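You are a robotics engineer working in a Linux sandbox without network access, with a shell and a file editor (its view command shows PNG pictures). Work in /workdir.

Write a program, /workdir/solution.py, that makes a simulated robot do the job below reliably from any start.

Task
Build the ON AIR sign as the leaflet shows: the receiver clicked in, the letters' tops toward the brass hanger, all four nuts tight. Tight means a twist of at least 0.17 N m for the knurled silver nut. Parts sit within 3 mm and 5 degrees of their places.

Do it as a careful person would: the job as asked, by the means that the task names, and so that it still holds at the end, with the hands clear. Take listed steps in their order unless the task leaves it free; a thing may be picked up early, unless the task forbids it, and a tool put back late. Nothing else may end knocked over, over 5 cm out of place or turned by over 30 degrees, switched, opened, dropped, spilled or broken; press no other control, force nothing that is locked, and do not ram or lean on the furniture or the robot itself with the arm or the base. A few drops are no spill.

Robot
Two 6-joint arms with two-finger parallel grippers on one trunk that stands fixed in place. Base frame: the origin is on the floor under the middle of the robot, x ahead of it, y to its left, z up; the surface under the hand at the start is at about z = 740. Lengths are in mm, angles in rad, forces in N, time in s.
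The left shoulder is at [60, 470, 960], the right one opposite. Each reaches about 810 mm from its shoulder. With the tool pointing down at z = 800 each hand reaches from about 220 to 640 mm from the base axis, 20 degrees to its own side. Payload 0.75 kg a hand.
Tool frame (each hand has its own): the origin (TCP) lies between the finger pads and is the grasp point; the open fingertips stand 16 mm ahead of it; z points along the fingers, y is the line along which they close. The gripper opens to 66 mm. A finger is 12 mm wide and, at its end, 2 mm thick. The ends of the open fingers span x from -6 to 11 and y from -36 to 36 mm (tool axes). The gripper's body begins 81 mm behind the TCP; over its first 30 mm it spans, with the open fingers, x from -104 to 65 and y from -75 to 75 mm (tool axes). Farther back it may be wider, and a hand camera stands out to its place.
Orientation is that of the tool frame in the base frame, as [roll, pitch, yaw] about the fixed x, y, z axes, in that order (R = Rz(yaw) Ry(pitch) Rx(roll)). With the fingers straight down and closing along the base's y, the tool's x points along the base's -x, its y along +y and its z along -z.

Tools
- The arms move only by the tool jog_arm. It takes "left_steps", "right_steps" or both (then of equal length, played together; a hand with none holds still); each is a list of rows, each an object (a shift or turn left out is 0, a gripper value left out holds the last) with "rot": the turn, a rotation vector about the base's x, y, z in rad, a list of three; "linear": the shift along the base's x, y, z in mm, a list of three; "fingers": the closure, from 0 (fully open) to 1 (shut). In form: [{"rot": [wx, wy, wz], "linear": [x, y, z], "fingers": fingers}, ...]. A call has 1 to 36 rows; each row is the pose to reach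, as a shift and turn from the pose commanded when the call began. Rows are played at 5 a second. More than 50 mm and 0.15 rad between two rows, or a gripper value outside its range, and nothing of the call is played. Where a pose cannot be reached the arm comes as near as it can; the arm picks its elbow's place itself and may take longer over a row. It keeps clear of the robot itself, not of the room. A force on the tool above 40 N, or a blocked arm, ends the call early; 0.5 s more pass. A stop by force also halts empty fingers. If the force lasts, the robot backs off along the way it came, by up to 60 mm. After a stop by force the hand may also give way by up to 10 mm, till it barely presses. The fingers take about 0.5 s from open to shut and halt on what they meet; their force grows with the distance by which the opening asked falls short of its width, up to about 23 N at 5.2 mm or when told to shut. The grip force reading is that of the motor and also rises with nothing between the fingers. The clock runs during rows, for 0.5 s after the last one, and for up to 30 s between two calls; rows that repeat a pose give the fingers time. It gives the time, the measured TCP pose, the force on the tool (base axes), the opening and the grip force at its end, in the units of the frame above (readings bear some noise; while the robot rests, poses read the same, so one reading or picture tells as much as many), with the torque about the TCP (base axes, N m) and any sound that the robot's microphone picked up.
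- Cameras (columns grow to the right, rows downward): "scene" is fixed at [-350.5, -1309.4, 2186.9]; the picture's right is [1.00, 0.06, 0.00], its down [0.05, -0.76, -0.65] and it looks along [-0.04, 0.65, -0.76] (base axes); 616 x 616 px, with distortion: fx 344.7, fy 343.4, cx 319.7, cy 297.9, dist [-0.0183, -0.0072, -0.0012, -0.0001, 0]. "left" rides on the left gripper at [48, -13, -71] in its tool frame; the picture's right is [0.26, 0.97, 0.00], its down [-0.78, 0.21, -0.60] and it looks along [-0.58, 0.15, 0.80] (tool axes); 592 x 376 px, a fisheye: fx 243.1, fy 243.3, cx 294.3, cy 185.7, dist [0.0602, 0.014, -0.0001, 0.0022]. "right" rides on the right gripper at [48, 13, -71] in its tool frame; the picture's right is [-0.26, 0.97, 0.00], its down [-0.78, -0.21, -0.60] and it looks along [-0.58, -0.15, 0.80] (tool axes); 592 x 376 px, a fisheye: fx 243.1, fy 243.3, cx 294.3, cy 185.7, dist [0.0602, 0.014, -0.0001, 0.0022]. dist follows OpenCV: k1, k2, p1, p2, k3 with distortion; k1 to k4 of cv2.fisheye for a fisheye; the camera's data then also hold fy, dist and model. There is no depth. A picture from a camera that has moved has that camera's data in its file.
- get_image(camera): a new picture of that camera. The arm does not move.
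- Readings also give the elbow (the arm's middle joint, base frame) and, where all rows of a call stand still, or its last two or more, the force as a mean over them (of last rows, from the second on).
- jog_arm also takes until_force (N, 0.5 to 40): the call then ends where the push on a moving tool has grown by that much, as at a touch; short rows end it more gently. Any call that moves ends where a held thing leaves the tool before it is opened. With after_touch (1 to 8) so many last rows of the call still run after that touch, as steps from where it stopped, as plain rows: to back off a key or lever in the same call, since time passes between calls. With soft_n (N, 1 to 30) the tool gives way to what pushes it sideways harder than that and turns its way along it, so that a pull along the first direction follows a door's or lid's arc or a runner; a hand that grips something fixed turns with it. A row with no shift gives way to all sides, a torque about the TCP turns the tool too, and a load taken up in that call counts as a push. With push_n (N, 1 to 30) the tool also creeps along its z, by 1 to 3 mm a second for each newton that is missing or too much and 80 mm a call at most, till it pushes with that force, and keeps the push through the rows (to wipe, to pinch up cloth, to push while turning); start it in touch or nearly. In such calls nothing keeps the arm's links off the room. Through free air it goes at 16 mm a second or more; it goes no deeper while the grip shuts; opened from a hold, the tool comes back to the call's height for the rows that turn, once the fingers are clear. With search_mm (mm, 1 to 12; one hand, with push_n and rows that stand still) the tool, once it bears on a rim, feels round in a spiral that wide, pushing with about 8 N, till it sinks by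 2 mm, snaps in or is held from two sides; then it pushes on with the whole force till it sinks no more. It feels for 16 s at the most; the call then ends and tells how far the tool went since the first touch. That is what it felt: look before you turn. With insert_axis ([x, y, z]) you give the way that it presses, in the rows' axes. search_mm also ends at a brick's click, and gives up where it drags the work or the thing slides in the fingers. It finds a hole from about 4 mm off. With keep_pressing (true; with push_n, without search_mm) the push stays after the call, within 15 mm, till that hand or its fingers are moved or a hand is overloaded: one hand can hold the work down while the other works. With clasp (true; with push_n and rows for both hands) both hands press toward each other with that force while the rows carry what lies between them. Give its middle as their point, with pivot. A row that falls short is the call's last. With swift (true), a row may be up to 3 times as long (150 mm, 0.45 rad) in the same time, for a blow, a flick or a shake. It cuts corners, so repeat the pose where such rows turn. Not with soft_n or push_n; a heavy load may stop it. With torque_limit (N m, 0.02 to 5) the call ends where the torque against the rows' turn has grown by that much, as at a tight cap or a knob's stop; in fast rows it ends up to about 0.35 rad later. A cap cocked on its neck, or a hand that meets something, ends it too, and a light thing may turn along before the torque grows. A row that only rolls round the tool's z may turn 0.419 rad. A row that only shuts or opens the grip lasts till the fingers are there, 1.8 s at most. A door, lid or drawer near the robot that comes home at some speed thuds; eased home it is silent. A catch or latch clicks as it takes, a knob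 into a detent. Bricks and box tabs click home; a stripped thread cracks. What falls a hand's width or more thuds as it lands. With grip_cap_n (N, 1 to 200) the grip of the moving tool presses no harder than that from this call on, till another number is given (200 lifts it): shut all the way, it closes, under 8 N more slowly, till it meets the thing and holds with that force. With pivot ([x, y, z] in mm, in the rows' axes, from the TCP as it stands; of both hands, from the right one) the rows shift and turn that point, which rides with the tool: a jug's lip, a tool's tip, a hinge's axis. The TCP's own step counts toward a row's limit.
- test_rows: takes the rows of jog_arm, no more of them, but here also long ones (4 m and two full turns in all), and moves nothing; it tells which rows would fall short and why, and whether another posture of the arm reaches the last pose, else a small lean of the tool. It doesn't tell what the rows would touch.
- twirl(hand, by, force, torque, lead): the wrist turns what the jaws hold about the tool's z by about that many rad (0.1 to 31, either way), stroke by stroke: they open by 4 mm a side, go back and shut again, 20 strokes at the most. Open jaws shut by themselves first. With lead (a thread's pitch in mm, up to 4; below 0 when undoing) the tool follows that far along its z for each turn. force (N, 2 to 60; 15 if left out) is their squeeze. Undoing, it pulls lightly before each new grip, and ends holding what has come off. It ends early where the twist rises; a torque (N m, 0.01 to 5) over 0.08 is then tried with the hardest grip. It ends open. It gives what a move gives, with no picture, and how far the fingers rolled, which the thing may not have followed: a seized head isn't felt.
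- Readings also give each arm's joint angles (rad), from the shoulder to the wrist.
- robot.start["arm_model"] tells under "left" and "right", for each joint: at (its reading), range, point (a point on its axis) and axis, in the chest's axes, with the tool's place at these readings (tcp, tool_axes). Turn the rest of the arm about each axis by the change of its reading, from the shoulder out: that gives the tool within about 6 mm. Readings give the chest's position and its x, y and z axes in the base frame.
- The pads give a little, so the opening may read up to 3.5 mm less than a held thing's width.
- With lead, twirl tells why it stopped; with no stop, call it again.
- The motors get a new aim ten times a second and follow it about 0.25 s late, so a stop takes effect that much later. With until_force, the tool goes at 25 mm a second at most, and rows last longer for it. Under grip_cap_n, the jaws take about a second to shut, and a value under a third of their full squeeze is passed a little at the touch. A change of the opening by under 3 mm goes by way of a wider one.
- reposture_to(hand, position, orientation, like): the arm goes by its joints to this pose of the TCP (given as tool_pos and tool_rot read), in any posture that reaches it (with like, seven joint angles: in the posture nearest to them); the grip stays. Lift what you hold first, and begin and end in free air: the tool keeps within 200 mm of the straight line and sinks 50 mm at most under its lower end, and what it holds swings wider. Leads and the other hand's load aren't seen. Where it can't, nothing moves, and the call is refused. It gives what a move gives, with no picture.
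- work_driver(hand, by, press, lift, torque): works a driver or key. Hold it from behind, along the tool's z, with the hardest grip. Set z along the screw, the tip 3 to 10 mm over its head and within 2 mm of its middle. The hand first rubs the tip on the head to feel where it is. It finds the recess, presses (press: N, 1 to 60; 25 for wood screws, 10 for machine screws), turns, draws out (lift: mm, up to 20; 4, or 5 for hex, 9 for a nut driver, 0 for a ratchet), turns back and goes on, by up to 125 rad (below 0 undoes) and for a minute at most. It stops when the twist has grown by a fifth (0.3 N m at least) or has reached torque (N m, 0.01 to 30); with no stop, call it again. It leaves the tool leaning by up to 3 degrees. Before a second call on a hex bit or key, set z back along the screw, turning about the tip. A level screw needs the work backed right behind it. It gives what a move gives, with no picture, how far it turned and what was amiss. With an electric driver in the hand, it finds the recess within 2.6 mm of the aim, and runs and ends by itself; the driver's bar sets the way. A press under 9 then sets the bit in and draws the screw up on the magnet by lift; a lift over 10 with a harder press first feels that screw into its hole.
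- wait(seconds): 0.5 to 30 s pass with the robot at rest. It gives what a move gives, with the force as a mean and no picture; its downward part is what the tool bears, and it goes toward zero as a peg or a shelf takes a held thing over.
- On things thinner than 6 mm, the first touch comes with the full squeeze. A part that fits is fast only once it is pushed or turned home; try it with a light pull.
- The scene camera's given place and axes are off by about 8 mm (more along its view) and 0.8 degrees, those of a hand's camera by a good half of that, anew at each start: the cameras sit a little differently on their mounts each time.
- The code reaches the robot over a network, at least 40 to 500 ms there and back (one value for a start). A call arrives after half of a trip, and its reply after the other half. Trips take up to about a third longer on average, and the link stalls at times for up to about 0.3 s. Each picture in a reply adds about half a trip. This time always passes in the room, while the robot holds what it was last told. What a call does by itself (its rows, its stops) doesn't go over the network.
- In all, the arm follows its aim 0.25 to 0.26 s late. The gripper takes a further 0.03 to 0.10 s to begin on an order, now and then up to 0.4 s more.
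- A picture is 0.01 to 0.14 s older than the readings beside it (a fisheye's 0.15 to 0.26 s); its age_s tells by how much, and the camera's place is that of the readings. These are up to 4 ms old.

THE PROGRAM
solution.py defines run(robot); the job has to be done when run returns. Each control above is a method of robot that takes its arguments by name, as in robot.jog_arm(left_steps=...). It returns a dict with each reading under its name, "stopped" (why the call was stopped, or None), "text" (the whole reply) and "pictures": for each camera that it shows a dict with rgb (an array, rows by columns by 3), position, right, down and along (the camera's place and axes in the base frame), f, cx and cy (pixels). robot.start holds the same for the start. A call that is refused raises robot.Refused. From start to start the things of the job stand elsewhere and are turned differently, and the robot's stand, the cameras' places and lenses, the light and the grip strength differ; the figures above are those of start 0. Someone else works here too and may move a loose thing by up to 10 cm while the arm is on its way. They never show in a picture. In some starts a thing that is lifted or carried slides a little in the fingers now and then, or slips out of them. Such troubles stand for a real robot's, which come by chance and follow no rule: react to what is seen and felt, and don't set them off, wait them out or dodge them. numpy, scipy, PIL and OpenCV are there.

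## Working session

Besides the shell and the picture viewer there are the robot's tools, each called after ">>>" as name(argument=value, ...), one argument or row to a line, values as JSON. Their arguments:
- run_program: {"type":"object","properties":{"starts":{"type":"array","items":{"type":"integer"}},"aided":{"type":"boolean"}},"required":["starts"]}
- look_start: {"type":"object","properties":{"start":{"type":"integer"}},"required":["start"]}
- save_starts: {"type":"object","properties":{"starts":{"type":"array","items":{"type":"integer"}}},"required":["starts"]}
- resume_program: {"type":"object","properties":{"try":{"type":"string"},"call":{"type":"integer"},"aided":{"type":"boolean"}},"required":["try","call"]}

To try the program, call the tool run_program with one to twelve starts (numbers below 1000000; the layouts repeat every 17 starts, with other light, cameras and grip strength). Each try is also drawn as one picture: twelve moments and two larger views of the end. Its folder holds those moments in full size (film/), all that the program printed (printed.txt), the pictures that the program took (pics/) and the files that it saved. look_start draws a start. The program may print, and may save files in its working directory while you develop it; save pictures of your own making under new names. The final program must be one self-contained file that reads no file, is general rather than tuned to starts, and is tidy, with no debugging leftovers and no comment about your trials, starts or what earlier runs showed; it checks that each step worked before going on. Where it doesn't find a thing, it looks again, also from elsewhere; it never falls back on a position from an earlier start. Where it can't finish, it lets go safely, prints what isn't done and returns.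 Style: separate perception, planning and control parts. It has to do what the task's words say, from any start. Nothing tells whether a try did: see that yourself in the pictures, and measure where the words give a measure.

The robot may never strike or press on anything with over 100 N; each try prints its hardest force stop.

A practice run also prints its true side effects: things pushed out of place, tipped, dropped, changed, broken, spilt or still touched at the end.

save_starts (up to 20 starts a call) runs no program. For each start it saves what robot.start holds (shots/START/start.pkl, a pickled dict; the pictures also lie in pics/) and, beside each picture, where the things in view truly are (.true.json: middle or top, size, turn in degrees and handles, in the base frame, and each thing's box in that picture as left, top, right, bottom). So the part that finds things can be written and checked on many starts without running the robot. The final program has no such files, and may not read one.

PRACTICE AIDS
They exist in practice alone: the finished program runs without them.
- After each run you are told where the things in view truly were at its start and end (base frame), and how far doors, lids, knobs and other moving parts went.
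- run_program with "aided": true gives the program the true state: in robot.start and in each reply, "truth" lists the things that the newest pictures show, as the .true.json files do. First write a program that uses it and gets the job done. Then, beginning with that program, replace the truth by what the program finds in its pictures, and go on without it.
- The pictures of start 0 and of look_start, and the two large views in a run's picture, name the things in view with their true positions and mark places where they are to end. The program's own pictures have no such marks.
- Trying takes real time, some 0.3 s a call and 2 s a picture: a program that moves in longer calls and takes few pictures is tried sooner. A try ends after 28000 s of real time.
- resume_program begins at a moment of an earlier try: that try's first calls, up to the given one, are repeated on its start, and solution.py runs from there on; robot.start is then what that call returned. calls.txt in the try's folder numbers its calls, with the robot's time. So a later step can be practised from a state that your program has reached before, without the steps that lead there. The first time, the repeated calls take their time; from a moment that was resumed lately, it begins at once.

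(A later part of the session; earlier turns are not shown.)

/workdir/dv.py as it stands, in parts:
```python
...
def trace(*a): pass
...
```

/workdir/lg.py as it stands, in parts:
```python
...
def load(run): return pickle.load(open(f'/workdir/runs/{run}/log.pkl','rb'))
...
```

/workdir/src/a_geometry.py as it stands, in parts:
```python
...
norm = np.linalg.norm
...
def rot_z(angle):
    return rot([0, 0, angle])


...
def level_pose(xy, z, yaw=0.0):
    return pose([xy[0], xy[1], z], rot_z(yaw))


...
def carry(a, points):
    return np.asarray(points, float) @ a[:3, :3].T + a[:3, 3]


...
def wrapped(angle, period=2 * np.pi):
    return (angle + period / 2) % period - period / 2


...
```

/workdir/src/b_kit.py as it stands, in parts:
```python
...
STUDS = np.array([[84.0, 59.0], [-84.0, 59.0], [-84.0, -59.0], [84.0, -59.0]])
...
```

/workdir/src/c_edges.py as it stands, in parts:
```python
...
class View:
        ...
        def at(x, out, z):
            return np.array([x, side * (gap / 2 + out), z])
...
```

>>> run_program(
  starts=[120,121,123,124,126,127,128,131,132,133,134,135],
  aided=true,
)

```text
start 120: the program ran to its end; ended at 1753 s after 997 calls; force stops 0; side effects: none; picture: runs/013_start120/film.png
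truly, at the start (base frame, mm): studded back board middle [509.0, -26.0, 774.0], turned 130.0 degrees; gold frame middle [545.0, 240.0, 757.0], turned -90.0 degrees; lettered clear plate middle [467.0, -407.0, 759.0], turned -83.0 degrees; long silver spacer middle [351.0, 180.0, 752.0], turned 28.0 degrees; short black spacer middle [424.0, 248.0, 747.0], turned 111.0 degrees; long silver spacer middle [302.0, 28.0, 752.0], turned -117.0 degrees; short black spacer middle [377.0, -421.0, 747.0], turned 41.0 degrees; long silver spacer middle [389.0, -190.0, 752.0], turned 173.0 degrees; short black spacer middle [343.0, 56.0, 747.0], turned -171.0 degrees; long silver spacer middle [306.0, 97.0, 752.0], turned 141.0 degrees; short black spacer middle [321.0, -291.0, 747.0], turned 132.0 degrees; white receiver middle [333.0, -50.0, 748.0], turned -103.0 degrees; knurled silver nut middle [363.0, 238.0, 747.0], turned 11.0 degrees; knurled silver nut middle [408.0, -370.0, 747.0], turned -166.0 degrees; knurled silver nut middle [298.0, 189.0, 747.0], turned 53.0 degrees; knurled silver nut middle [343.0, -227.0, 747.0], turned 6.0 degrees
truly, at the end (base frame, mm): studded back board middle [336.0, -28.0, 774.0], turned 94.0 degrees; gold frame middle [349.0, -27.0, 781.0], turned -86.0 degrees; lettered clear plate middle [349.0, -27.0, 806.0], turned 94.0 degrees; short black spacer middle [400.0, 61.0, 791.0], turned 155.0 degrees; long silver spacer middle [296.0, -115.0, 766.0], turned 22.0 degrees; short black spacer middle [283.0, 52.0, 791.0], turned 116.0 degrees; short black spacer middle [296.0, -115.0, 791.0], turned -74.0 degrees; white receiver middle [366.0, -26.0, 763.0], turned -86.0 degrees; knurled silver nut middle [400.0, 61.0, 809.0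], turned 79.0 degrees; knurled silver nut middle [283.0, 52.0, 809.0], turned -28.0 degrees; knurled silver nut middle [296.0, -115.0, 809.0], turned 96.0 degrees; shipping label middle [508.0, 605.0, 815.0], turned -90.0 degrees; label feeder middle [546.0, 605.0, 777.0], turned -90.0 degrees; teal mailer right inner wall middle [415.0, 756.0, 741.0], turned to 0.0 degrees (shut 90.0, open 0.0)
truly, parts that move: teal mailer right inner wall turns from 90 (shut) to 0 (open) degrees: 0 at the start, 0 to 0 on the way, 0 at the end; teal mailer right wall top turns from 90 (shut) to 0 (open) degrees: 0 at the start, 0 to 0 on the way, 0 at the end
Setback: the right arm stopped in row 5 (right hand): the held thing left the tool
Setback: the fingers slipped off the nut
The sign is built.

start 121: the program ran to its end; ended at 1664 s after 903 calls; force stops 0; side effects: none; picture: runs/013_start121/film.png
truly, at the start (base frame, mm): studded back board middle [437.0, -80.0, 774.0], turned -90.0 degrees; gold frame middle [495.0, 190.0, 757.0], turned -90.0 degrees; lettered clear plate middle [552.0, -422.0, 761.0], turned -79.0 degrees; long silver spacer middle [371.0, 177.0, 752.0], turned 90.0 degrees; short black spacer middle [319.0, 44.0, 747.0], turned 80.0 degrees; long silver spacer middle [291.0, -361.0, 752.0], turned -55.0 degrees; short black spacer middle [263.0, -205.0, 747.0], turned 146.0 degrees; long silver spacer middle [358.0, 137.0, 752.0], turned -130.0 degrees; short black spacer middle [278.0, -63.0, 747.0], turned -19.0 degrees; long silver spacer middle [560.0, -166.0, 752.0], turned -126.0 degrees; short black spacer middle [275.0, -424.0, 747.0], turned 93.0 degrees; white receiver middle [354.0, -300.0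, 748.0], turned 41.0 degrees; knurled silver nut middle [286.0, 208.0, 747.0], turned -170.0 degrees; knurled silver nut middle [488.0, -247.0, 747.0], turned 88.0 degrees; knurled silver nut middle [369.0, 84.0, 747.0], turned 22.0 degrees; knurled silver nut middle [308.0, -129.0, 747.0], turned -50.0 degrees
truly, at the end (base frame, mm): studded back board middle [316.0, -1.0, 774.0], turned -89.0 degrees; gold frame middle [303.0, -1.0, 781.0], turned -89.0 degrees; lettered clear plate middle [304.0, -2.0, 806.0], turned -89.0 degrees; long silver spacer middle [246.0, -86.0, 766.0], turned 98.0 degrees; short black spacer middle [364.0, -84.0, 791.0], turned 72.0 degrees; short black spacer middle [362.0, 83.0, 791.0], turned 56.0 degrees; long silver spacer middle [363.0, -85.0, 766.0], turned 105.0 degrees; short black spacer middle [246.0, -86.0, 791.0], turned -105.0 degrees; white receiver middle [286.0, -2.0, 763.0], turned 91.0 degrees; knurled silver nut middle [243.0, 82.0, 809.0], turned 110.0 degrees; knurled silver nut middle [364.0, -84.0, 809.0], turned 77.0 degrees; knurled silver nut middle [361.0, 84.0, 809.0], turned 116.0 degrees; shipping label middle [458.0, 555.0, 815.0], turned -90.0 degrees; label feeder middle [496.0, 555.0, 777.0], turned -90.0 degrees; teal mailer right inner wall middle [365.0, 706.0, 741.0], turned to 0.0 degrees (shut 90.0, open 0.0); teal mailer right outer wall middle [365.0, 775.0, 741.0], turned to -0.0 degrees (shut 90.0, open 0.0)
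truly, parts that move: teal mailer right inner wall turns from 90 (shut) to 0 (open) degrees: 0 at the start, 0 to 0 on the way, 0 at the end; teal mailer right wall top turns from 90 (shut) to 0 (open) degrees: 0 at the start, 0 to 0 on the way, 0 at the end; teal mailer right outer wall turns from 90 (shut) to 0 (open) degrees: -0 at the start, -0 to -0 on the way, -0 at the end; teal mailer right front ear turns from 90 (shut) to 0 (open) degrees: -0 at the start, -0 to -0 on the way, -0 at the end
Setback: the fingers slipped off the nut
The sign is built.

start 123: the program ran to its end; ended at 131 s after 70 calls; force stops 0; side effects: none; picture: runs/013_start123/film.png
truly, at the start (base frame, mm): studded back board middle [543.0, 20.0, 774.0], turned -5.0 degrees; gold frame middle [545.0, 340.0, 757.0], turned -90.0 degrees; lettered clear plate middle [428.0, -187.0, 759.0], turned -174.0 degrees; long silver spacer middle [359.0, 133.0, 752.0], turned 70.0 degrees; short black spacer middle [490.0, 176.0, 747.0], turned -93.0 degrees; long silver spacer middle [290.0, 6.0, 752.0], turned -11.0 degrees; short black spacer middle [419.0, -360.0, 747.0], turned 22.0 degrees; long silver spacer middle [358.0, 203.0, 752.0], turned 18.0 degrees; short black spacer middle [338.0, 310.0, 747.0], turned -11.0 degrees; long silver spacer middle [377.0, -350.0, 752.0], turned 134.0 degrees; short black spacer middle [288.0, -309.0, 747.0], turned 164.0 degrees; white receiver middle [352.0, 56.0, 748.0], turned 141.0 degrees; knurled silver nut middle [299.0, 167.0, 747.0], turned 9.0 degrees; knurled silver nut middle [350.0, 2.0, 747.0], turned -180.0 degrees; knurled silver nut middle [386.0, 360.0, 747.0], turned -67.0 degrees; knurled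 silver nut middle [347.0, -55.0, 747.0], turned -148.0 degrees
truly, at the end (base frame, mm): studded back board middle [543.0, 20.0, 774.0], turned -5.0 degrees; gold frame middle [545.0, 340.0, 757.0], turned -90.0 degrees; lettered clear plate middle [428.0, -187.0, 759.0], turned -174.0 degrees; long silver spacer middle [359.0, 133.0, 752.0], turned 70.0 degrees; short black spacer middle [490.0, 176.0, 747.0], turned -93.0 degrees; long silver spacer middle [290.0, 6.0, 752.0], turned -11.0 degrees; short black spacer middle [419.0, -360.0, 747.0], turned 22.0 degrees; long silver spacer middle [358.0, 203.0, 752.0], turned 18.0 degrees; long silver spacer middle [377.0, -350.0, 752.0], turned 134.0 degrees; short black spacer middle [288.0, -309.0, 747.0], turned 164.0 degrees; white receiver middle [352.0, 56.0, 748.0], turned 141.0 degrees; knurled silver nut middle [350.0, 2.0, 747.0], turned -180.0 degrees; knurled silver nut middle [347.0, -55.0, 747.0], turned -148.0 degrees; label feeder middle [546.0, 705.0, 777.0], turned -90.0 degrees
Setback: no place was found for the back board
Setback: no place was found for the back board
Setback: no place was found for the back board
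Setback: no place was found for the back board
Setback: no place was found for the back board
Setback: no place was found for the back board
Setback: no place was found for the back board
Setback: no place was found for the back board
Setback: no place was found for the back board
Setback: no place was found for the back board
Setback: no place was found for the back board
Setback: no place was found for the back board
Setback: no place was found for the back board
Setback: no place was found for the back board
Not done: receiver, long silver spacer, long silver spacer, long silver spacer, long silver spacer, gold frame, short black spacer, short black spacer, short black spacer, short black spacer, lettered plate, knurled nut, knurled nut, knurled nut, knurled nut

start 124: the program ran to its end; ended at 2130 s after 1108 calls; force stops 0; side effects: none; picture: runs/013_start124/film.png
truly, at the start (base frame, mm): studded back board middle [475.0, 46.0, 774.0], turned -98.0 degrees; gold frame middle [545.0, 340.0, 757.0], turned -90.0 degrees; lettered clear plate middle [525.0, -291.0, 759.0], turned -171.0 degrees; long silver spacer middle [604.0, 203.0, 752.0], turned -5.0 degrees; short black spacer middle [439.0, 223.0, 747.0], turned 152.0 degrees; long silver spacer middle [373.0, -359.0, 752.0], turned -99.0 degrees; short black spacer middle [398.0, -239.0, 747.0], turned -121.0 degrees; long silver spacer middle [333.0, 25.0, 752.0], turned -166.0 degrees; short black spacer middle [414.0, 280.0, 747.0], turned 75.0 degrees; long silver spacer middle [313.0, -216.0, 752.0], turned 166.0 degrees; short black spacer middle [294.0, 75.0, 747.0], turned 1.0 degrees; white receiver middle [315.0, -86.0, 748.0], turned 119.0 degrees;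 knurled silver nut middle [396.0, 374.0, 747.0], turned 139.0 degrees; knurled silver nut middle [371.0, -139.0, 747.0], turned -172.0 degrees; knurled silver nut middle [305.0, 376.0, 747.0], turned -123.0 degrees; knurled silver nut middle [377.0, -312.0, 747.0], turned -85.0 degrees
truly, at the end (base frame, mm): studded back board middle [373.0, 37.0, 774.0], turned -98.0 degrees; gold frame middle [361.0, 38.0, 781.0], turned -98.0 degrees; lettered clear plate middle [360.0, 39.0, 806.0], turned -98.0 degrees; short black spacer middle [430.0, 114.0, 791.0], turned 172.0 degrees; short black spacer middle [409.0, -52.0, 791.0], turned -126.0 degrees; long silver spacer middle [291.0, -36.0, 766.0], turned -67.0 degrees; short black spacer middle [291.0, -36.0, 791.0], turned 99.0 degrees; white receiver middle [343.0, 41.0, 763.0], turned 82.0 degrees; knurled silver nut middle [314.0, 129.0, 809.0], turned 38.0 degrees; knurled silver nut middle [408.0, -53.0, 809.0], turned -176.0 degrees; knurled silver nut middle [431.0, 114.0, 809.0], turned -160.0 degrees; knurled silver nut middle [291.0, -37.0, 809.0], turned 16.0 degrees; shipping label middle [508.0, 705.0, 815.0], turned -90.0 degrees; label feeder middle [546.0, 705.0, 777.0], turned -90.0 degrees
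Setback: the left arm stopped in row 4 (left hand): the held thing left the tool
Setback: the fingers slipped off the nut
Setback: the left arm stopped in row 13 (left hand): the held thing left the tool
Setback: the right arm stopped in row 7 (right hand): the held thing left the tool
The sign is built.

start 126: the program ran to its end; ended at 1820 s after 1052 calls; force stops 0; side effects: none; picture: runs/013_start126/film.png
truly, at the start (base frame, mm): studded back board middle [477.0, 198.0, 774.0], turned 179.0 degrees; gold frame middle [545.0, 440.0, 757.0], turned -90.0 degrees; lettered clear plate middle [542.0, -149.0, 762.0], turned 113.0 degrees; long silver spacer middle [298.0, 271.0, 752.0], turned 107.0 degrees; short black spacer middle [425.0, 355.0, 747.0], turned -119.0 degrees; long silver spacer middle [333.0, -45.0, 752.0], turned 173.0 degrees; short black spacer middle [341.0, -121.0, 747.0], turned -167.0 degrees; long silver spacer middle [431.0, 414.0, 752.0], turned -31.0 degrees; short black spacer middle [629.0, 300.0, 747.0], turned 161.0 degrees; long silver spacer middle [299.0, -104.0, 752.0], turned 173.0 degrees; short black spacer middle [464.0, -199.0, 747.0], turned 41.0 degrees; white receiver middle [314.0, 466.0, 748.0], turned 116.0 degrees; knurled silver nut middle [642.0, 167.0, 747.0], turned 115.0 degrees; knurled silver nut middle [401.0, 47.0, 747.0], turned 29.0 degrees; knurled silver nut middle [343.0, 101.0, 747.0], turned 73.0 degrees; knurled silver nut middle [405.0, -122.0, 747.0], turned -180.0 degrees
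truly, at the end (base frame, mm): studded back board middle [331.0, 32.0, 774.0], turned 80.0 degrees; gold frame middle [342.0, 31.0, 781.0], turned -100.0 degrees; lettered clear plate middle [343.0, 31.0, 806.0], turned 80.0 degrees; long silver spacer middle [299.0, 124.0, 766.0], turned -42.0 degrees; short black spacer middle [299.0, 123.0, 791.0], turned 63.0 degrees; long silver spacer middle [270.0, -42.0, 766.0], turned -62.0 degrees; short black spacer middle [415.0, 102.0, 791.0], turned 62.0 degrees; white receiver middle [360.0, 27.0, 763.0], turned 80.0 degrees; knurled silver nut middle [416.0, 102.0, 809.0], turned 79.0 degrees; knurled silver nut middle [299.0, 123.0, 809.0], turned -53.0 degrees
Setback: the long silver spacer was no longer in its place
Setback: the left arm stopped in row 17 (left hand): the held thing left the tool
Setback: the fingers slipped off the nut
Setback: the fingers slipped off the nut
The sign is built.

start 127: the program ran to its end; ended at 2197 s after 1210 calls; force stops 0; side effects: none; picture: runs/013_start127/film.png
truly, at the start (base frame, mm): studded back board middle [535.0, -73.0, 774.0], turned -167.0 degrees; gold frame middle [545.0, 240.0, 757.0], turned -90.0 degrees; lettered clear plate middle [447.0, -309.0, 762.0], turned -98.0 degrees; long silver spacer middle [409.0, 279.0, 752.0], turned -150.0 degrees; short black spacer middle [381.0, -113.0, 747.0], turned -92.0 degrees; long silver spacer middle [341.0, -121.0, 752.0], turned -39.0 degrees; short black spacer middle [386.0, -29.0, 747.0], turned 46.0 degrees; long silver spacer middle [435.0, 118.0, 752.0], turned 148.0 degrees; short black spacer middle [555.0, 70.0, 747.0], turned -178.0 degrees; long silver spacer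 middle [325.0, -360.0, 752.0], turned 9.0 degrees; short black spacer middle [408.0, -393.0, 747.0], turned 7.0 degrees; white receiver middle [626.0, 75.0, 748.0], turned -61.0 degrees; knurled silver nut middle [411.0, 376.0, 747.0], turned 85.0 degrees; knurled silver nut middle [296.0, -144.0, 747.0], turned -156.0 degrees; knurled silver nut middle [358.0, 174.0, 747.0], turned 164.0 degrees; knurled silver nut middle [320.0, -9.0, 747.0], turned 105.0 degrees
truly, at the end (base frame, mm): studded back board middle [354.0, -2.0, 774.0], turned -93.0 degrees; gold frame middle [343.0, -3.0, 781.0], turned -93.0 degrees; lettered clear plate middle [341.0, -2.0, 806.0], turned -93.0 degrees; long silver spacer middle [280.0, -82.0, 766.0], turned 106.0 degrees; short black spacer middle [279.0, -82.0, 791.0], turned 170.0 degrees; long silver spacer middle [405.0, 78.0, 766.0], turned 137.0 degrees; short black spacer middle [405.0, 78.0, 791.0], turned 100.0 degrees; white receiver middle [324.0, -1.0, 763.0], turned 87.0 degrees; knurled silver nut middle [411.0, 376.0, 747.0], turned 85.0 degrees; knurled silver nut middle [279.0, -83.0, 809.0], turned -164.0 degrees; shipping label middle [508.0, 605.0, 815.0], turned -90.0 degrees; label feeder middle [546.0, 605.0, 777.0], turned -90.0 degrees; teal mailer right inner wall middle [415.0, 756.0, 741.0], turned to 0.0 degrees (shut 90.0, open 0.0)
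truly, parts that move: teal mailer right inner wall turns from 90 (shut) to 0 (open) degrees: 0 at the start, 0 to 0 on the way, 0 at the end; teal mailer right wall top turns from 90 (shut) to 0 (open) degrees: 0 at the start, 0 to 0 on the way, 0 at the end; teal mailer right outer wall turns from 90 (shut) to 0 (open) degrees: -0 at the start, -0 to -0 on the way, -0 at the end; teal mailer right front ear turns from 90 (shut) to 0 (open) degrees: -0 at the start, -0 to -0 on the way, -0 at the end; teal mailer right back ear turns from 90 (shut) to 0 (open) degrees: 0 at the start, 0 to 0 on the way, 0 at the end
Setback: the short black spacer stuck on its way down
Setback: the short black spacer met something as it was put down
Setback: the short black spacer was no longer in its place
Setback: the right arm fell short of a pose
Setback: the knurled nut was no longer in its place
Setback: the right arm stopped in row 15 (right hand): the held thing left the tool
Setback: the right arm stopped in row 6 (right hand): the held thing left the tool
Setback: the fingers slipped off the nut
Setback: the right arm stopped in row 21 (right hand): the held thing left the tool
Setback: the knurled nut was no longer in its place
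Setback: the knurled nut was no longer in its place
Setback: no knurled nut was found
Setback: no knurled nut was found
Setback: no knurled nut was found
Not done: knurled nut

start 128: the program ran to its end; ended at 3539 s after 1979 calls; force stops 0; side effects: none; picture: runs/013_start128/film.png
truly, at the start (base frame, mm): studded back board middle [467.0, 19.0, 774.0], turned -178.0 degrees; gold frame middle [545.0, 240.0, 757.0], turned -90.0 degrees; lettered clear plate middle [513.0, -366.0, 762.0], turned -138.0 degrees; long silver spacer middle [335.0, 174.0, 752.0], turned 68.0 degrees; short black spacer middle [625.0, -25.0, 747.0], turned 16.0 degrees; long silver spacer middle [522.0, -138.0, 752.0], turned 116.0 degrees; short black spacer middle [323.0, -157.0, 747.0], turned -12.0 degrees; long silver spacer middle [627.0, 56.0, 752.0], turned 33.0 degrees; short black spacer middle [331.0, -45.0, 747.0], turned -83.0 degrees; long silver spacer middle [364.0, -186.0, 752.0], turned 173.0 degrees; short black spacer middle [462.0, -414.0, 747.0], turned 26.0 degrees; white receiver middle [420.0, 171.0, 748.0], turned -96.0 degrees; knurled silver nut middle [312.0, 46.0, 747.0], turned 95.0 degrees; knurled silver nut middle [576.0, -133.0, 747.0], turned -61.0 degrees; knurled silver nut middle [393.0, 288.0, 747.0], turned 18.0 degrees; knurled silver nut middle [412.0, -183.0, 747.0], turned -37.0 degrees
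truly, at the end (base frame, mm): studded back board middle [364.0, -23.0, 774.0], turned -89.0 degrees; gold frame middle [352.0, -24.0, 782.0], turned -89.0 degrees; lettered clear plate middle [345.0, -393.0, 748.0], turned -90.0 degrees; long silver spacer middle [411.0, -107.0, 766.0], turned 42.0 degrees; short black spacer middle [294.0, -107.0, 791.0], turned 78.0 degrees; long silver spacer middle [409.0, 61.0, 766.0], turned -39.0 degrees; long silver spacer middle [293.0, -108.0, 766.0], turned -51.0 degrees; white receiver middle [334.0, -24.0, 763.0], turned -89.0 degrees; knurled silver nut middle [368.0, 221.0, 747.0], turned 126.0 degrees; knurled silver nut middle [576.0, -133.0, 747.0], turned -61.0 degrees; knurled silver nut middle [393.0, 288.0, 747.0], turned 18.0 degrees; shipping label middle [508.0, 605.0, 815.0], turned -90.0 degrees; label feeder middle [546.0, 605.0, 777.0], turned -90.0 degrees; teal mailer right inner wall middle [415.0, 756.0, 741.0], turned to 0.0 degrees (shut 90.0, open 0.0)
truly, parts that move: teal mailer right inner wall turns from 90 (shut) to 0 (open) degrees: 0 at the start, 0 to 0 on the way, 0 at the end; teal mailer right wall top turns from 90 (shut) to 0 (open) degrees: 0 at the start, 0 to 0 on the way, 0 at the end; teal mailer right outer wall turns from 90 (shut) to 0 (open) degrees: -0 at the start, -0 to -0 on the way, -0 at the end; teal mailer right front ear turns from 90 (shut) to 0 (open) degrees: -0 at the start, -0 to -0 on the way, -0 at the end
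Setback: the short black spacer was no longer in its place
Not done: short black spacer, lettered plate, knurled nut, knurled nut, knurled nut, knurled nut

start 131: the program ran to its end; ended at 1686 s after 910 calls; force stops 0; side effects: none; picture: runs/013_start131/film.png
truly, at the start (base frame, mm): studded back board middle [495.0, 25.0, 774.0], turned -179.0 degrees; gold frame middle [545.0, 290.0, 757.0], turned -90.0 degrees; lettered clear plate middle [527.0, -372.0, 757.0], turned -165.0 degrees; long silver spacer middle [446.0, -150.0, 752.0], turned 55.0 degrees; short black spacer middle [294.0, 216.0, 747.0], turned -4.0 degrees; long silver spacer middle [548.0, -123.0, 752.0], turned 121.0 degrees; short black spacer middle [330.0, -55.0, 747.0], turned 15.0 degrees; long silver spacer middle [641.0, 110.0, 752.0], turned 23.0 degrees; short black spacer middle [429.0, 348.0, 747.0], turned -112.0 degrees; long silver spacer middle [363.0, 59.0, 752.0], turned -104.0 degrees; short black spacer middle [363.0, -215.0, 747.0], turned 97.0 degrees; white receiver middle [344.0, 2.0, 748.0], turned -101.0 degrees; knurled silver nut middle [386.0, 180.0, 747.0], turned 108.0 degrees; knurled silver nut middle [610.0, -256.0, 747.0], turned 169.0 degrees; knurled silver nut middle [379.0, 332.0, 747.0], turned 6.0 degrees; knurled silver nut middle [328.0, -133.0, 747.0], turned -122.0 degrees
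truly, at the end (base frame, mm): studded back board middle [357.0, 0.0, 774.0], turned -95.0 degrees; gold frame middle [345.0, 1.0, 781.0], turned -95.0 degrees; lettered clear plate middle [345.0, 0.0, 806.0], turned -95.0 degrees; long silver spacer middle [279.0, -77.0, 766.0], turned -177.0 degrees; short black spacer middle [410.0, 81.0, 791.0], turned 33.0 degrees; long silver spacer middle [395.0, -88.0, 766.0], turned 70.0 degrees; short black spacer middle [279.0, -77.0, 791.0], turned 119.0 degrees; short black spacer middle [292.0, 90.0, 791.0], turned 77.0 degrees; short black spacer middle [397.0, -87.0, 791.0], turned 45.0 degrees; white receiver middle [327.0, 3.0, 763.0], turned -95.0 degrees; knurled silver nut middle [411.0, 80.0, 809.0], turned 73.0 degrees; knurled silver nut middle [293.0, 90.0, 809.0], turned -106.0 degrees; knurled silver nut middle [279.0, -77.0, 809.0], turned -114.0 degrees; label feeder middle [546.0, 655.0, 777.0], turned -90.0 degrees
truly, parts that move: teal mailer right inner wall turns from 90 (shut) to 0 (open) degrees: 0 at the start, 0 to 0 on the way, 0 at the end
Setback: the fingers slipped off the nut
The sign is built.

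start 132: the program ran to its end; ended at 1716 s after 947 calls; force stops 0; side effects: none; picture: runs/013_start132/film.png
truly, at the start (base frame, mm): studded back board middle [428.0, -35.0, 774.0], turned -89.0 degrees; gold frame middle [495.0, 240.0, 757.0], turned -90.0 degrees; lettered clear plate middle [540.0, -390.0, 759.0], turned 172.0 degrees; long silver spacer middle [546.0, 35.0, 752.0], turned -107.0 degrees; short black spacer middle [266.0, -101.0, 747.0], turned -162.0 degrees; long silver spacer middle [285.0, -223.0, 752.0], turned -104.0 degrees; short black spacer middle [457.0, -169.0, 747.0], turned 14.0 degrees; long silver spacer middle [237.0, 224.0, 752.0], turned -74.0 degrees; short black spacer middle [260.0, 335.0, 747.0], turned -79.0 degrees; long silver spacer middle [359.0, -236.0, 752.0], turned 51.0 degrees; short black spacer middle [548.0, -88.0, 747.0], turned -148.0 degrees; white receiver middle [328.0, 156.0, 748.0], turned 33.0 degrees; knurled silver nut middle [358.0, 256.0, 747.0], turned 15.0 degrees; knurled silver nut middle [298.0, -282.0, 747.0], turned 137.0 degrees; knurled silver nut middle [352.0, 321.0, 747.0], turned 105.0 degrees; knurled silver nut middle [303.0, -4.0, 747.0], turned -89.0 degrees
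truly, at the end (base frame, mm): studded back board middle [335.0, -3.0, 774.0], turned -91.0 degrees; gold frame middle [323.0, -2.0, 781.0], turned -91.0 degrees; lettered clear plate middle [323.0, -2.0, 806.0], turned -92.0 degrees; short black spacer middle [267.0, 82.0, 791.0], turned 46.0 degrees; long silver spacer middle [263.0, -85.0, 766.0], turned 46.0 degrees; short black spacer middle [262.0, -85.0, 791.0], turned 163.0 degrees; long silver spacer middle [266.0, 83.0, 766.0], turned 120.0 degrees; short black spacer middle [384.0, 80.0, 791.0], turned -49.0 degrees; white receiver middle [305.0, -2.0, 763.0], turned -91.0 degrees; knurled silver nut middle [384.0, 80.0, 809.0], turned 90.0 degrees; knurled silver nut middle [266.0, 83.0, 809.0], turned 1.0 degrees; knurled silver nut middle [262.0, -85.0, 809.0], turned -56.0 degrees; shipping label middle [458.0, 605.0, 815.0], turned -90.0 degrees; label feeder middle [496.0, 605.0, 777.0], turned -90.0 degrees; teal mailer right inner wall middle [365.0, 756.0, 741.0], turned to 0.0 degrees (shut 90.0, open 0.0); teal mailer right wall top middle [365.0, 790.0, 741.0], turned to 0.0 degrees (shut 90.0, open 0.0)
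truly, parts that move: teal mailer right inner wall turns from 90 (shut) to 0 (open) degrees: 0 at the start, 0 to 0 on the way, 0 at the end; teal mailer right wall top turns from 90 (shut) to 0 (open) degrees: 0 at the start, 0 to 0 on the way, 0 at the end
Setback: the long silver spacer was no longer in its place
Setback: the long silver spacer was no longer in its place
The sign is built.

start 133: the program ran to its end; ended at 2347 s after 1131 calls; force stops 0; side effects: none; picture: runs/013_start133/film.png
truly, at the start (base frame, mm): studded back board middle [419.0, 22.0, 774.0], turned -89.0 degrees; gold frame middle [495.0, 290.0, 757.0], turned -90.0 degrees; lettered clear plate middle [421.0, -315.0, 762.0], turned 97.0 degrees; long silver spacer middle [424.0, -126.0, 752.0], turned -120.0 degrees; short black spacer middle [520.0, 161.0, 747.0], turned 125.0 degrees; long silver spacer middle [607.0, -349.0, 752.0], turned -58.0 degrees; short black spacer middle [247.0, -269.0, 747.0], turned -50.0 degrees; long silver spacer middle [262.0, 273.0, 752.0], turned 7.0 degrees; short black spacer middle [248.0, 133.0, 747.0], turned -179.0 degrees; long silver spacer middle [596.0, -163.0, 752.0], turned 142.0 degrees; short black spacer middle [243.0, -206.0, 747.0], turned 168.0 degrees; white receiver middle [288.0, -45.0, 748.0], turned -115.0 degrees; knurled silver nut middle [585.0, 55.0, 747.0], turned -96.0 degrees; knurled silver nut middle [322.0, -243.0, 747.0], turned -65.0 degrees; knurled silver nut middle [333.0, 240.0, 747.0], turned 69.0 degrees; knurled silver nut middle [300.0, -164.0, 747.0], turned 70.0 degrees
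truly, at the end (base frame, mm): studded back board middle [321.0, -2.0, 774.0], turned -89.0 degrees; gold frame middle [308.0, -1.0, 782.0], turned -89.0 degrees; lettered clear plate middle [526.0, -275.0, 762.0], turned 0.0 degrees; long silver spacer middle [252.0, -86.0, 766.0], turned 15.0 degrees; short black spacer middle [251.0, -88.0, 791.0], turned 85.0 degrees; long silver spacer middle [366.0, 84.0, 766.0], turned -138.0 degrees; white receiver middle [291.0, -2.0, 763.0], turned -89.0 degrees; knurled silver nut middle [322.0, -243.0, 747.0], turned -65.0 degrees; knurled silver nut middle [333.0, 240.0, 747.0], turned 69.0 degrees; knurled silver nut middle [300.0, -164.0, 747.0], turned 70.0 degrees; shipping label middle [458.0, 655.0, 815.0], turned -90.0 degrees; label feeder middle [496.0, 655.0, 777.0], turned -90.0 degrees
truly, parts that move: teal mailer right inner wall turns from 90 (shut) to 0 (open) degrees: 0 at the start, 0 to 0 on the way, 0 at the end; teal mailer right wall top turns from 90 (shut) to 0 (open) degrees: 0 at the start, 0 to 0 on the way, 0 at the end
Setback: the long silver spacer was no longer in its place
Setback: the left arm fell short of a pose
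Setback: the left arm fell short of a pose
Setback: the left arm fell short of a pose
Setback: no short black spacer was found
Setback: no short black spacer was found
Setback: no short black spacer was found
Setback: no short black spacer was found
Setback: no short black spacer was found
Setback: no short black spacer was found
Setback: no short black spacer was found
Setback: no short black spacer was found
Setback: no short black spacer was found
Setback: no short black spacer was found
Not done: short black spacer, lettered plate, knurled nut, knurled nut, knurled nut, knurled nut

start 134: the program ran to its end; ended at 1795 s after 967 calls; force stops 0; side effects: none; picture: runs/013_start134/film.png
truly, at the start (base frame, mm): studded back board middle [549.0, -79.0, 774.0], turned -2.0 degrees; gold frame middle [545.0, 190.0, 757.0], turned -90.0 degrees; lettered clear plate middle [321.0, -483.0, 761.0], turned 5.0 degrees; long silver spacer middle [384.0, -13.0, 752.0], turned 42.0 degrees; short black spacer middle [400.0, 228.0, 747.0], turned -33.0 degrees; long silver spacer middle [394.0, -285.0, 752.0], turned -140.0 degrees; short black spacer middle [437.0, -339.0, 747.0], turned 10.0 degrees; long silver spacer middle [318.0, 229.0, 752.0], turned 2.0 degrees; short black spacer middle [328.0, 31.0, 747.0], turned 91.0 degrees; long silver spacer middle [411.0, 144.0, 752.0], turned 18.0 degrees; short black spacer middle [636.0, -371.0, 747.0], turned 110.0 degrees; white receiver middle [366.0, -98.0, 748.0], turned 49.0 degrees; knurled silver nut middle [580.0, 46.0, 747.0], turned 113.0 degrees; knurled silver nut middle [400.0, -176.0, 747.0], turned -24.0 degrees; knurled silver nut middle [429.0, 79.0, 747.0],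 turned 115.0 degrees; knurled silver nut middle [336.0, -471.0, 747.0], turned 164.0 degrees
truly, at the end (base frame, mm): studded back board middle [374.0, -14.0, 774.0], turned -92.0 degrees; gold frame middle [362.0, -14.0, 781.0], turned -92.0 degrees; lettered clear plate middle [363.0, -14.0, 806.0], turned -92.0 degrees; short black spacer middle [424.0, 69.0, 791.0], turned 7.0 degrees; long silver spacer middle [300.0, -96.0, 766.0], turned -2.0 degrees; short black spacer middle [300.0, -96.0, 791.0], turned 177.0 degrees; short black spacer middle [306.0, 71.0, 791.0], turned -33.0 degrees; white receiver middle [344.0, -13.0, 763.0], turned 88.0 degrees; knurled silver nut middle [424.0, 68.0, 809.0], turned 147.0 degrees; knurled silver nut middle [300.0, -96.0, 809.0], turned 32.0 degrees; knurled silver nut middle [306.0, 72.0, 809.0], turned 46.0 degrees; knurled silver nut middle [418.0, -100.0, 809.0], turned -155.0 degrees; shipping label middle [508.0, 555.0, 815.0], turned -90.0 degrees; label feeder middle [546.0, 555.0, 777.0], turned -90.0 degrees; teal mailer right inner wall middle [415.0, 706.0, 741.0], turned to 0.0 degrees (shut 90.0, open 0.0); teal mailer right front ear middle [329.0, 785.0, 741.0], turned to -0.0 degrees (shut 90.0, open 0.0)
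truly, parts that move: teal mailer right inner wall turns from 90 (shut) to 0 (open) degrees: 0 at the start, 0 to 0 on the way, 0 at the end; teal mailer right wall top turns from 90 (shut) to 0 (open) degrees: 0 at the start, 0 to 0 on the way, 0 at the end; teal mailer right outer wall turns from 90 (shut) to 0 (open) degrees: -0 at the start, -0 to -0 on the way, -0 at the end; teal mailer right front ear turns from 90 (shut) to 0 (open) degrees: -0 at the start, -0 to -0 on the way, -0 at the end
Setback: the long silver spacer was no longer in its place
Setback: the right arm stopped in row 9 (right hand): the held thing left the tool
Setback: the open fingers met something
The sign is built.

start 135: the program ran to its end; ended at 1698 s after 979 calls; force stops 0; side effects: none; picture: runs/013_start135/film.png
truly, at the start (base frame, mm): studded back board middle [482.0, 72.0, 774.0], turned 89.0 degrees; gold frame middle [545.0, 290.0, 757.0], turned -90.0 degrees; lettered clear plate middle [453.0, -338.0, 759.0], turned 86.0 degrees; long silver spacer middle [374.0, 232.0, 752.0], turned 131.0 degrees; short black spacer middle [609.0, 149.0, 747.0], turned 39.0 degrees; long silver spacer middle [462.0, -69.0, 752.0], turned 163.0 degrees; short black spacer middle [679.0, -188.0, 747.0], turned 179.0 degrees; long silver spacer middle [346.0, -16.0, 752.0], turned 5.0 degrees; short black spacer middle [415.0, 228.0, 747.0], turned 9.0 degrees; long silver spacer middle [335.0, 40.0, 752.0], turned 54.0 degrees; short black spacer middle [332.0, -77.0, 747.0], turned -120.0 degrees; white receiver middle [331.0, 97.0, 748.0], turned -90.0 degrees; knurled silver nut middle [324.0, 234.0, 747.0], turned -44.0 degrees; knurled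 silver nut middle [295.0, -18.0, 747.0], turned -161.0 degrees; knurled silver nut middle [423.0, 363.0, 747.0], turned 135.0 degrees; knurled silver nut middle [326.0, -145.0, 747.0], turned 87.0 degrees
truly, at the end (base frame, mm): studded back board middle [350.0, 7.0, 774.0], turned 91.0 degrees; gold frame middle [362.0, 7.0, 781.0], turned -89.0 degrees; lettered clear plate middle [362.0, 7.0, 806.0], turned 91.0 degrees; short black spacer middle [423.0, -75.0, 791.0], turned -7.0 degrees; short black spacer middle [419.0, 93.0, 791.0], turned -46.0 degrees; long silver spacer middle [305.0, -78.0, 766.0], turned 144.0 degrees; short black spacer middle [301.0, 90.0, 791.0], turned -142.0 degrees; long silver spacer middle [301.0, 90.0, 766.0], turned -81.0 degrees; short black spacer middle [305.0, -78.0, 791.0], turned 22.0 degrees; white receiver middle [380.0, 8.0, 763.0], turned -89.0 degrees; knurled silver nut middle [300.0, 90.0, 809.0], turned -120.0 degrees; knurled silver nut middle [305.0, -78.0, 809.0], turned -133.0 degrees; knurled silver nut middle [418.0, 93.0, 809.0], turned 83.0 degrees; knurled silver nut middle [423.0, -75.0, 809.0], turned 65.0 degrees; shipping label middle [508.0, 655.0, 815.0], turned -90.0 degrees; label feeder middle [546.0, 655.0, 777.0], turned -90.0 degrees
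Setback: the right arm stopped in row 13 (right hand): the held thing left the tool
Setback: the left arm stopped in row 9 (left hand): the held thing left the tool
The sign is built.
```

```bash
cd /workdir && cat > t41.py <<'E'
import sys,re
from dv import *
# per nut: the true turn relative to the board at each slow stroke / stop
for f in sorted(glob.glob(f'runs/{sys.argv[1]}_start*/trace.txt')):
    run=f.split('/')[1]; L=open(f).read().split('\n'); st,log=pickle.load(open(f'runs/{run}/log.pkl','rb'))
    fits=[(int(l.split()[0]),int(l.split()[3]),l.split()[4]) for l in L if ' FIT nut' in l]
    for (a,stud,hand),b in zip(fits,[f[0] for f in fits[1:]]+[len(log)]):
        out=[]; prev=None; tot=0; grip=0; cnt=0
        for i in range(a+1,b+1):
            n,k,r=log[i-1]
            if n!='jog_arm' or 'truth' not in r: continue
            h='left' if 'left_steps' in k else 'right'
            tr=r['truth']; bd=[t for t in tr if 'board' in t['name']]
            if not bd: continue
            y=np.radians(bd[0]['yaw']); B=level_pose(np.array(bd[0]['centre'])-rot_z(y)@[0,12,0],754,y); at=carry(B,np.r_[STUDS[stud],0])
            nuts=[t for t in tr if 'nut' in t['name'] and t['centre'][2]>800 and norm(np.array(t['centre'][:2])-at[:2])<6]
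            if not nuts: continue
            t=nuts[0]; y=t['yaw']-bd[0]['yaw']; roll=np.degrees((-1 if h=='left' else 1)*r[h+'_joint angles'][6]); lim=k.get('torque_limit')
            if lim in (.15,.18) and prev is not None:
                dr=roll-prev[1]; dn=dr+wrapped(-(y-prev[0])-dr,360); tot+=dn; cnt+=dr; grip=max(grip,r[h+'_finger_force']); slow=len(k[h+'_steps'])==35
                if slow or r['stopped'] or abs(dr-dn)>15 or r[h+'_finger_gap']<20:
                    out.append('[%d%s r%d n%d T%d g%.0f%s]'%(i,'s' if slow else 'F',dr,dn,tot,r[h+'_finger_gap'],' S' if r['stopped'] and 'torque' in r['stopped'] else ' L' if r['stopped'] else ''))
            elif prev is not None and tot: tot+=wrapped(-(y-prev[0]),360)
            prev=(y,roll)
        print(run[9:],stud,hand[0],'grip%.0f'%grip,'end %d'%tot,*out[:7])
E
python t41.py 013
```

```text
120 1 r grip34 end 2171 [653s r168 n166 T2171 g23 S]
120 0 l grip33 end 2173 [747s r147 n146 T2173 g24 S]
120 3 l grip34 end 2173 [833s r142 n139 T2173 g23 S]
120 2 r grip34 end 2170 [909F r50 n30 T1622 g0 L] [930F r144 n1 T1629 g0] [960s r205 n210 T1840 g24] [973s r205 n210 T2050 g23] [989s r115 n119 T2170 g24 S]
121 3 r grip34 end 2316 [578s r205 n205 T2237 g23] [589s r77 n79 T2316 g24 S]
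121 2 l grip34 end 2168 [689s r132 n129 T2169 g23 S]
121 1 l grip34 end 2169 [781s r197 n194 T2169 g23 S]
121 0 r grip33 end 2532 [856F r180 n360 T2137 g0] [882s r205 n204 T2340 g23] [895s r189 n192 T2532 g23 S]
124 2 l grip21 end 2528 [658F r5 n6 T1738 g0 L] [684F r238 n352 T2084 g0] [714s r205 n203 T2286 g24] [727s r205 n207 T2493 g24] [738s r35 n35 T2528 g24 S]
124 3 r grip22 end 2173 [829s r145 n140 T2173 g24 S]
124 1 l grip22 end 2177 [908s r205 n193 T2094 g20] [923s r54 n23 T2084 g0 L] [950s r86 n89 T2176 g24 S]
124 0 r grip22 end 2172 [1030F r52 n17 T1552 g0 L] [1067s r204 n207 T1892 g24] [1084s r205 n204 T2094 g24] [1100s r86 n78 T2172 g24 S]
126 0 l grip31 end 2174 [622F r334 n284 T1348 g0 L] [659s r205 n201 T2123 g24] [672s r49 n51 T2174 g24 S]
126 1 r grip32 end 2174 [755s r138 n130 T2174 g24 S]
126 2 r grip32 end 2534 [815F r308 n272 T1300 g8 S] [839F r335 n381 T1654 g0] [872s r204 n209 T2079 g24] [889s r205 n209 T2288 g24] [904s r205 n208 T2496 g24] [919s r38 n38 T2534 g24 S]
126 3 l grip32 end 2171 [1029s r205 n204 T2117 g24] [1044s r59 n54 T2171 g24 S]
127 3 r grip24 end 2172 [772s r202 n185 T2172 g24 S]
127 2 l grip23 end 2170 [862s r134 n132 T2170 g24 S]
127 0 r grip24 end 2537 [919F r237 n212 T1729 g0 L] [943F r31 n4 T1734 g0 L] [965F r251 n360 T2095 g0] [988s r205 n202 T2296 g24] [1001s r205 n201 T2497 g24] [1016s r109 n38 T2536 g0 L] [1047s r5 n2 T2537 g24 S]
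131 2 l grip26 end 2175 [586s r147 n141 T2175 g24 S]
131 3 r grip27 end 2535 [652F r335 n361 T1551 g0] [684s r205 n203 T1881 g24] [699s r205 n202 T2084 g24] [710s r205 n207 T2290 g24] [723s r205 n209 T2499 g24] [734s r33 n36 T2535 g24 S]
131 1 l grip27 end 2172 [805s r205 n208 T2092 g24] [821s r105 n81 T2172 g23 S]
131 0 r grip27 end 2174 [902s r181 n177 T2174 g24 S]
132 3 r grip23 end 2173 [644s r182 n169 T2173 g24 S]
132 2 l grip23 end 2174 [723s r205 n174 T2171 g23] [730s r35 n3 T2174 g24 S]
132 0 r grip23 end 2174 [819s r205 n202 T2121 g24] [834s r86 n53 T2174 g24 S]
132 1 l grip23 end 2175 [925s r204 n201 T2171 g24] [939s r15 n4 T2175 g24 S]
134 3 r grip33 end 2176 [601s r205 n206 T2157 g24] [614s r39 n17 T2174 g0 L] [636s r11 n1 T2176 g23 S]
134 2 l grip33 end 2169 [732s r197 n192 T2169 g23 S]
134 1 l grip34 end 2174 [842s r173 n178 T2174 g23 S]
134 0 r grip34 end 2178 [940s r205 n205 T2156 g24] [957s r27 n22 T2178 g23 S]
135 1 r grip33 end 2173 [658s r169 n152 T2173 g23 S]
135 0 l grip34 end 2175 [735s r184 n166 T2175 g23 S]
135 2 r grip33 end 2170 [804F r209 n169 T1554 g0 L] [832s r205 n199 T2061 g24] [847s r106 n109 T2170 g24 S]
135 3 l grip33 end 2169 [914F r118 n82 T1225 g0 L] [956s r205 n207 T2099 g24] [971s r86 n70 T2169 g23 S]
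```

```bash
cd /workdir && cat > t42.py <<'E'
import sys,re
from dv import *
for f in sorted(glob.glob(f'runs/{sys.argv[1]}_start*/log.pkl')):
    st,log=pickle.load(open(f,'rb')); o=[]
    for i,(n,k,r) in enumerate(log):
        if n=='jog_arm' and k.get('torque_limit')==.18:
            h='left' if 'left_steps' in k else 'right'
            if len(k[h+'_steps'])==35: o.append('%d%s:%.2f(g%.1f)'%(i+1,h[0]+('S' if r['stopped'] else ''),r[h+'_moment'][2],r[h+'_finger_gap']))
    print(f[14:17],*o)
E
python t42.py 013
```

```text
120 653rS:-0.25(g23.4) 747lS:-0.33(g23.5) 833lS:-0.30(g23.4) 960r:0.09(g23.5) 973r:0.11(g23.4) 989rS:-0.21(g23.5)
121 578r:0.10(g23.4) 589rS:-0.23(g23.8) 689lS:-0.31(g23.4) 781lS:-0.26(g23.4) 882r:0.09(g23.4) 895rS:-0.22(g23.4)
123
124 714l:0.11(g23.8) 727l:0.13(g23.8) 738lS:-0.21(g23.8) 829rS:-0.18(g23.8) 908l:0.08(g20.5) 923lS:-0.07(g0.0) 950lS:-0.18(g23.8) 1067r:0.11(g23.8) 1084r:0.07(g24.1) 1100rS:-0.19(g23.8)
126 659l:0.15(g23.5) 672lS:-0.25(g23.5) 755rS:-0.22(g23.5) 872r:0.10(g23.5) 889r:0.09(g23.5) 904r:0.18(g23.5) 919rS:-0.26(g23.8) 1029l:0.14(g23.8) 1044lS:-0.29(g23.5)
127 772rS:-0.13(g23.6) 862lS:-0.16(g23.6) 988r:0.11(g24.0) 1001r:0.17(g23.5) 1016rS:-0.08(g0.0) 1047rS:-0.13(g23.6)
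128
131 586lS:-0.20(g23.6) 684r:0.10(g23.9) 699r:0.08(g23.6) 710r:0.15(g23.6) 723r:0.13(g23.6) 734rS:-0.14(g23.6) 805l:0.18(g23.8) 821lS:-0.22(g23.4) 902rS:-0.26(g23.6)
132 644rS:-0.14(g23.6) 723l:0.30(g23.1) 730lS:-0.13(g23.7) 819r:0.12(g23.6) 834rS:-0.11(g23.7) 925l:0.20(g23.7) 939lS:-0.22(g23.6)
133
134 601r:0.32(g23.8) 614rS:-0.13(g0.0) 636rS:-0.33(g23.4) 732lS:-0.34(g23.4) 842lS:-0.17(g23.4) 940r:0.22(g23.8) 957rS:-0.36(g23.4)
135 658rS:-0.24(g23.3) 735lS:-0.35(g23.3) 832r:0.08(g23.7) 847rS:-0.18(g23.7) 956l:0.13(g24.1) 971lS:-0.19(g23.3)
```

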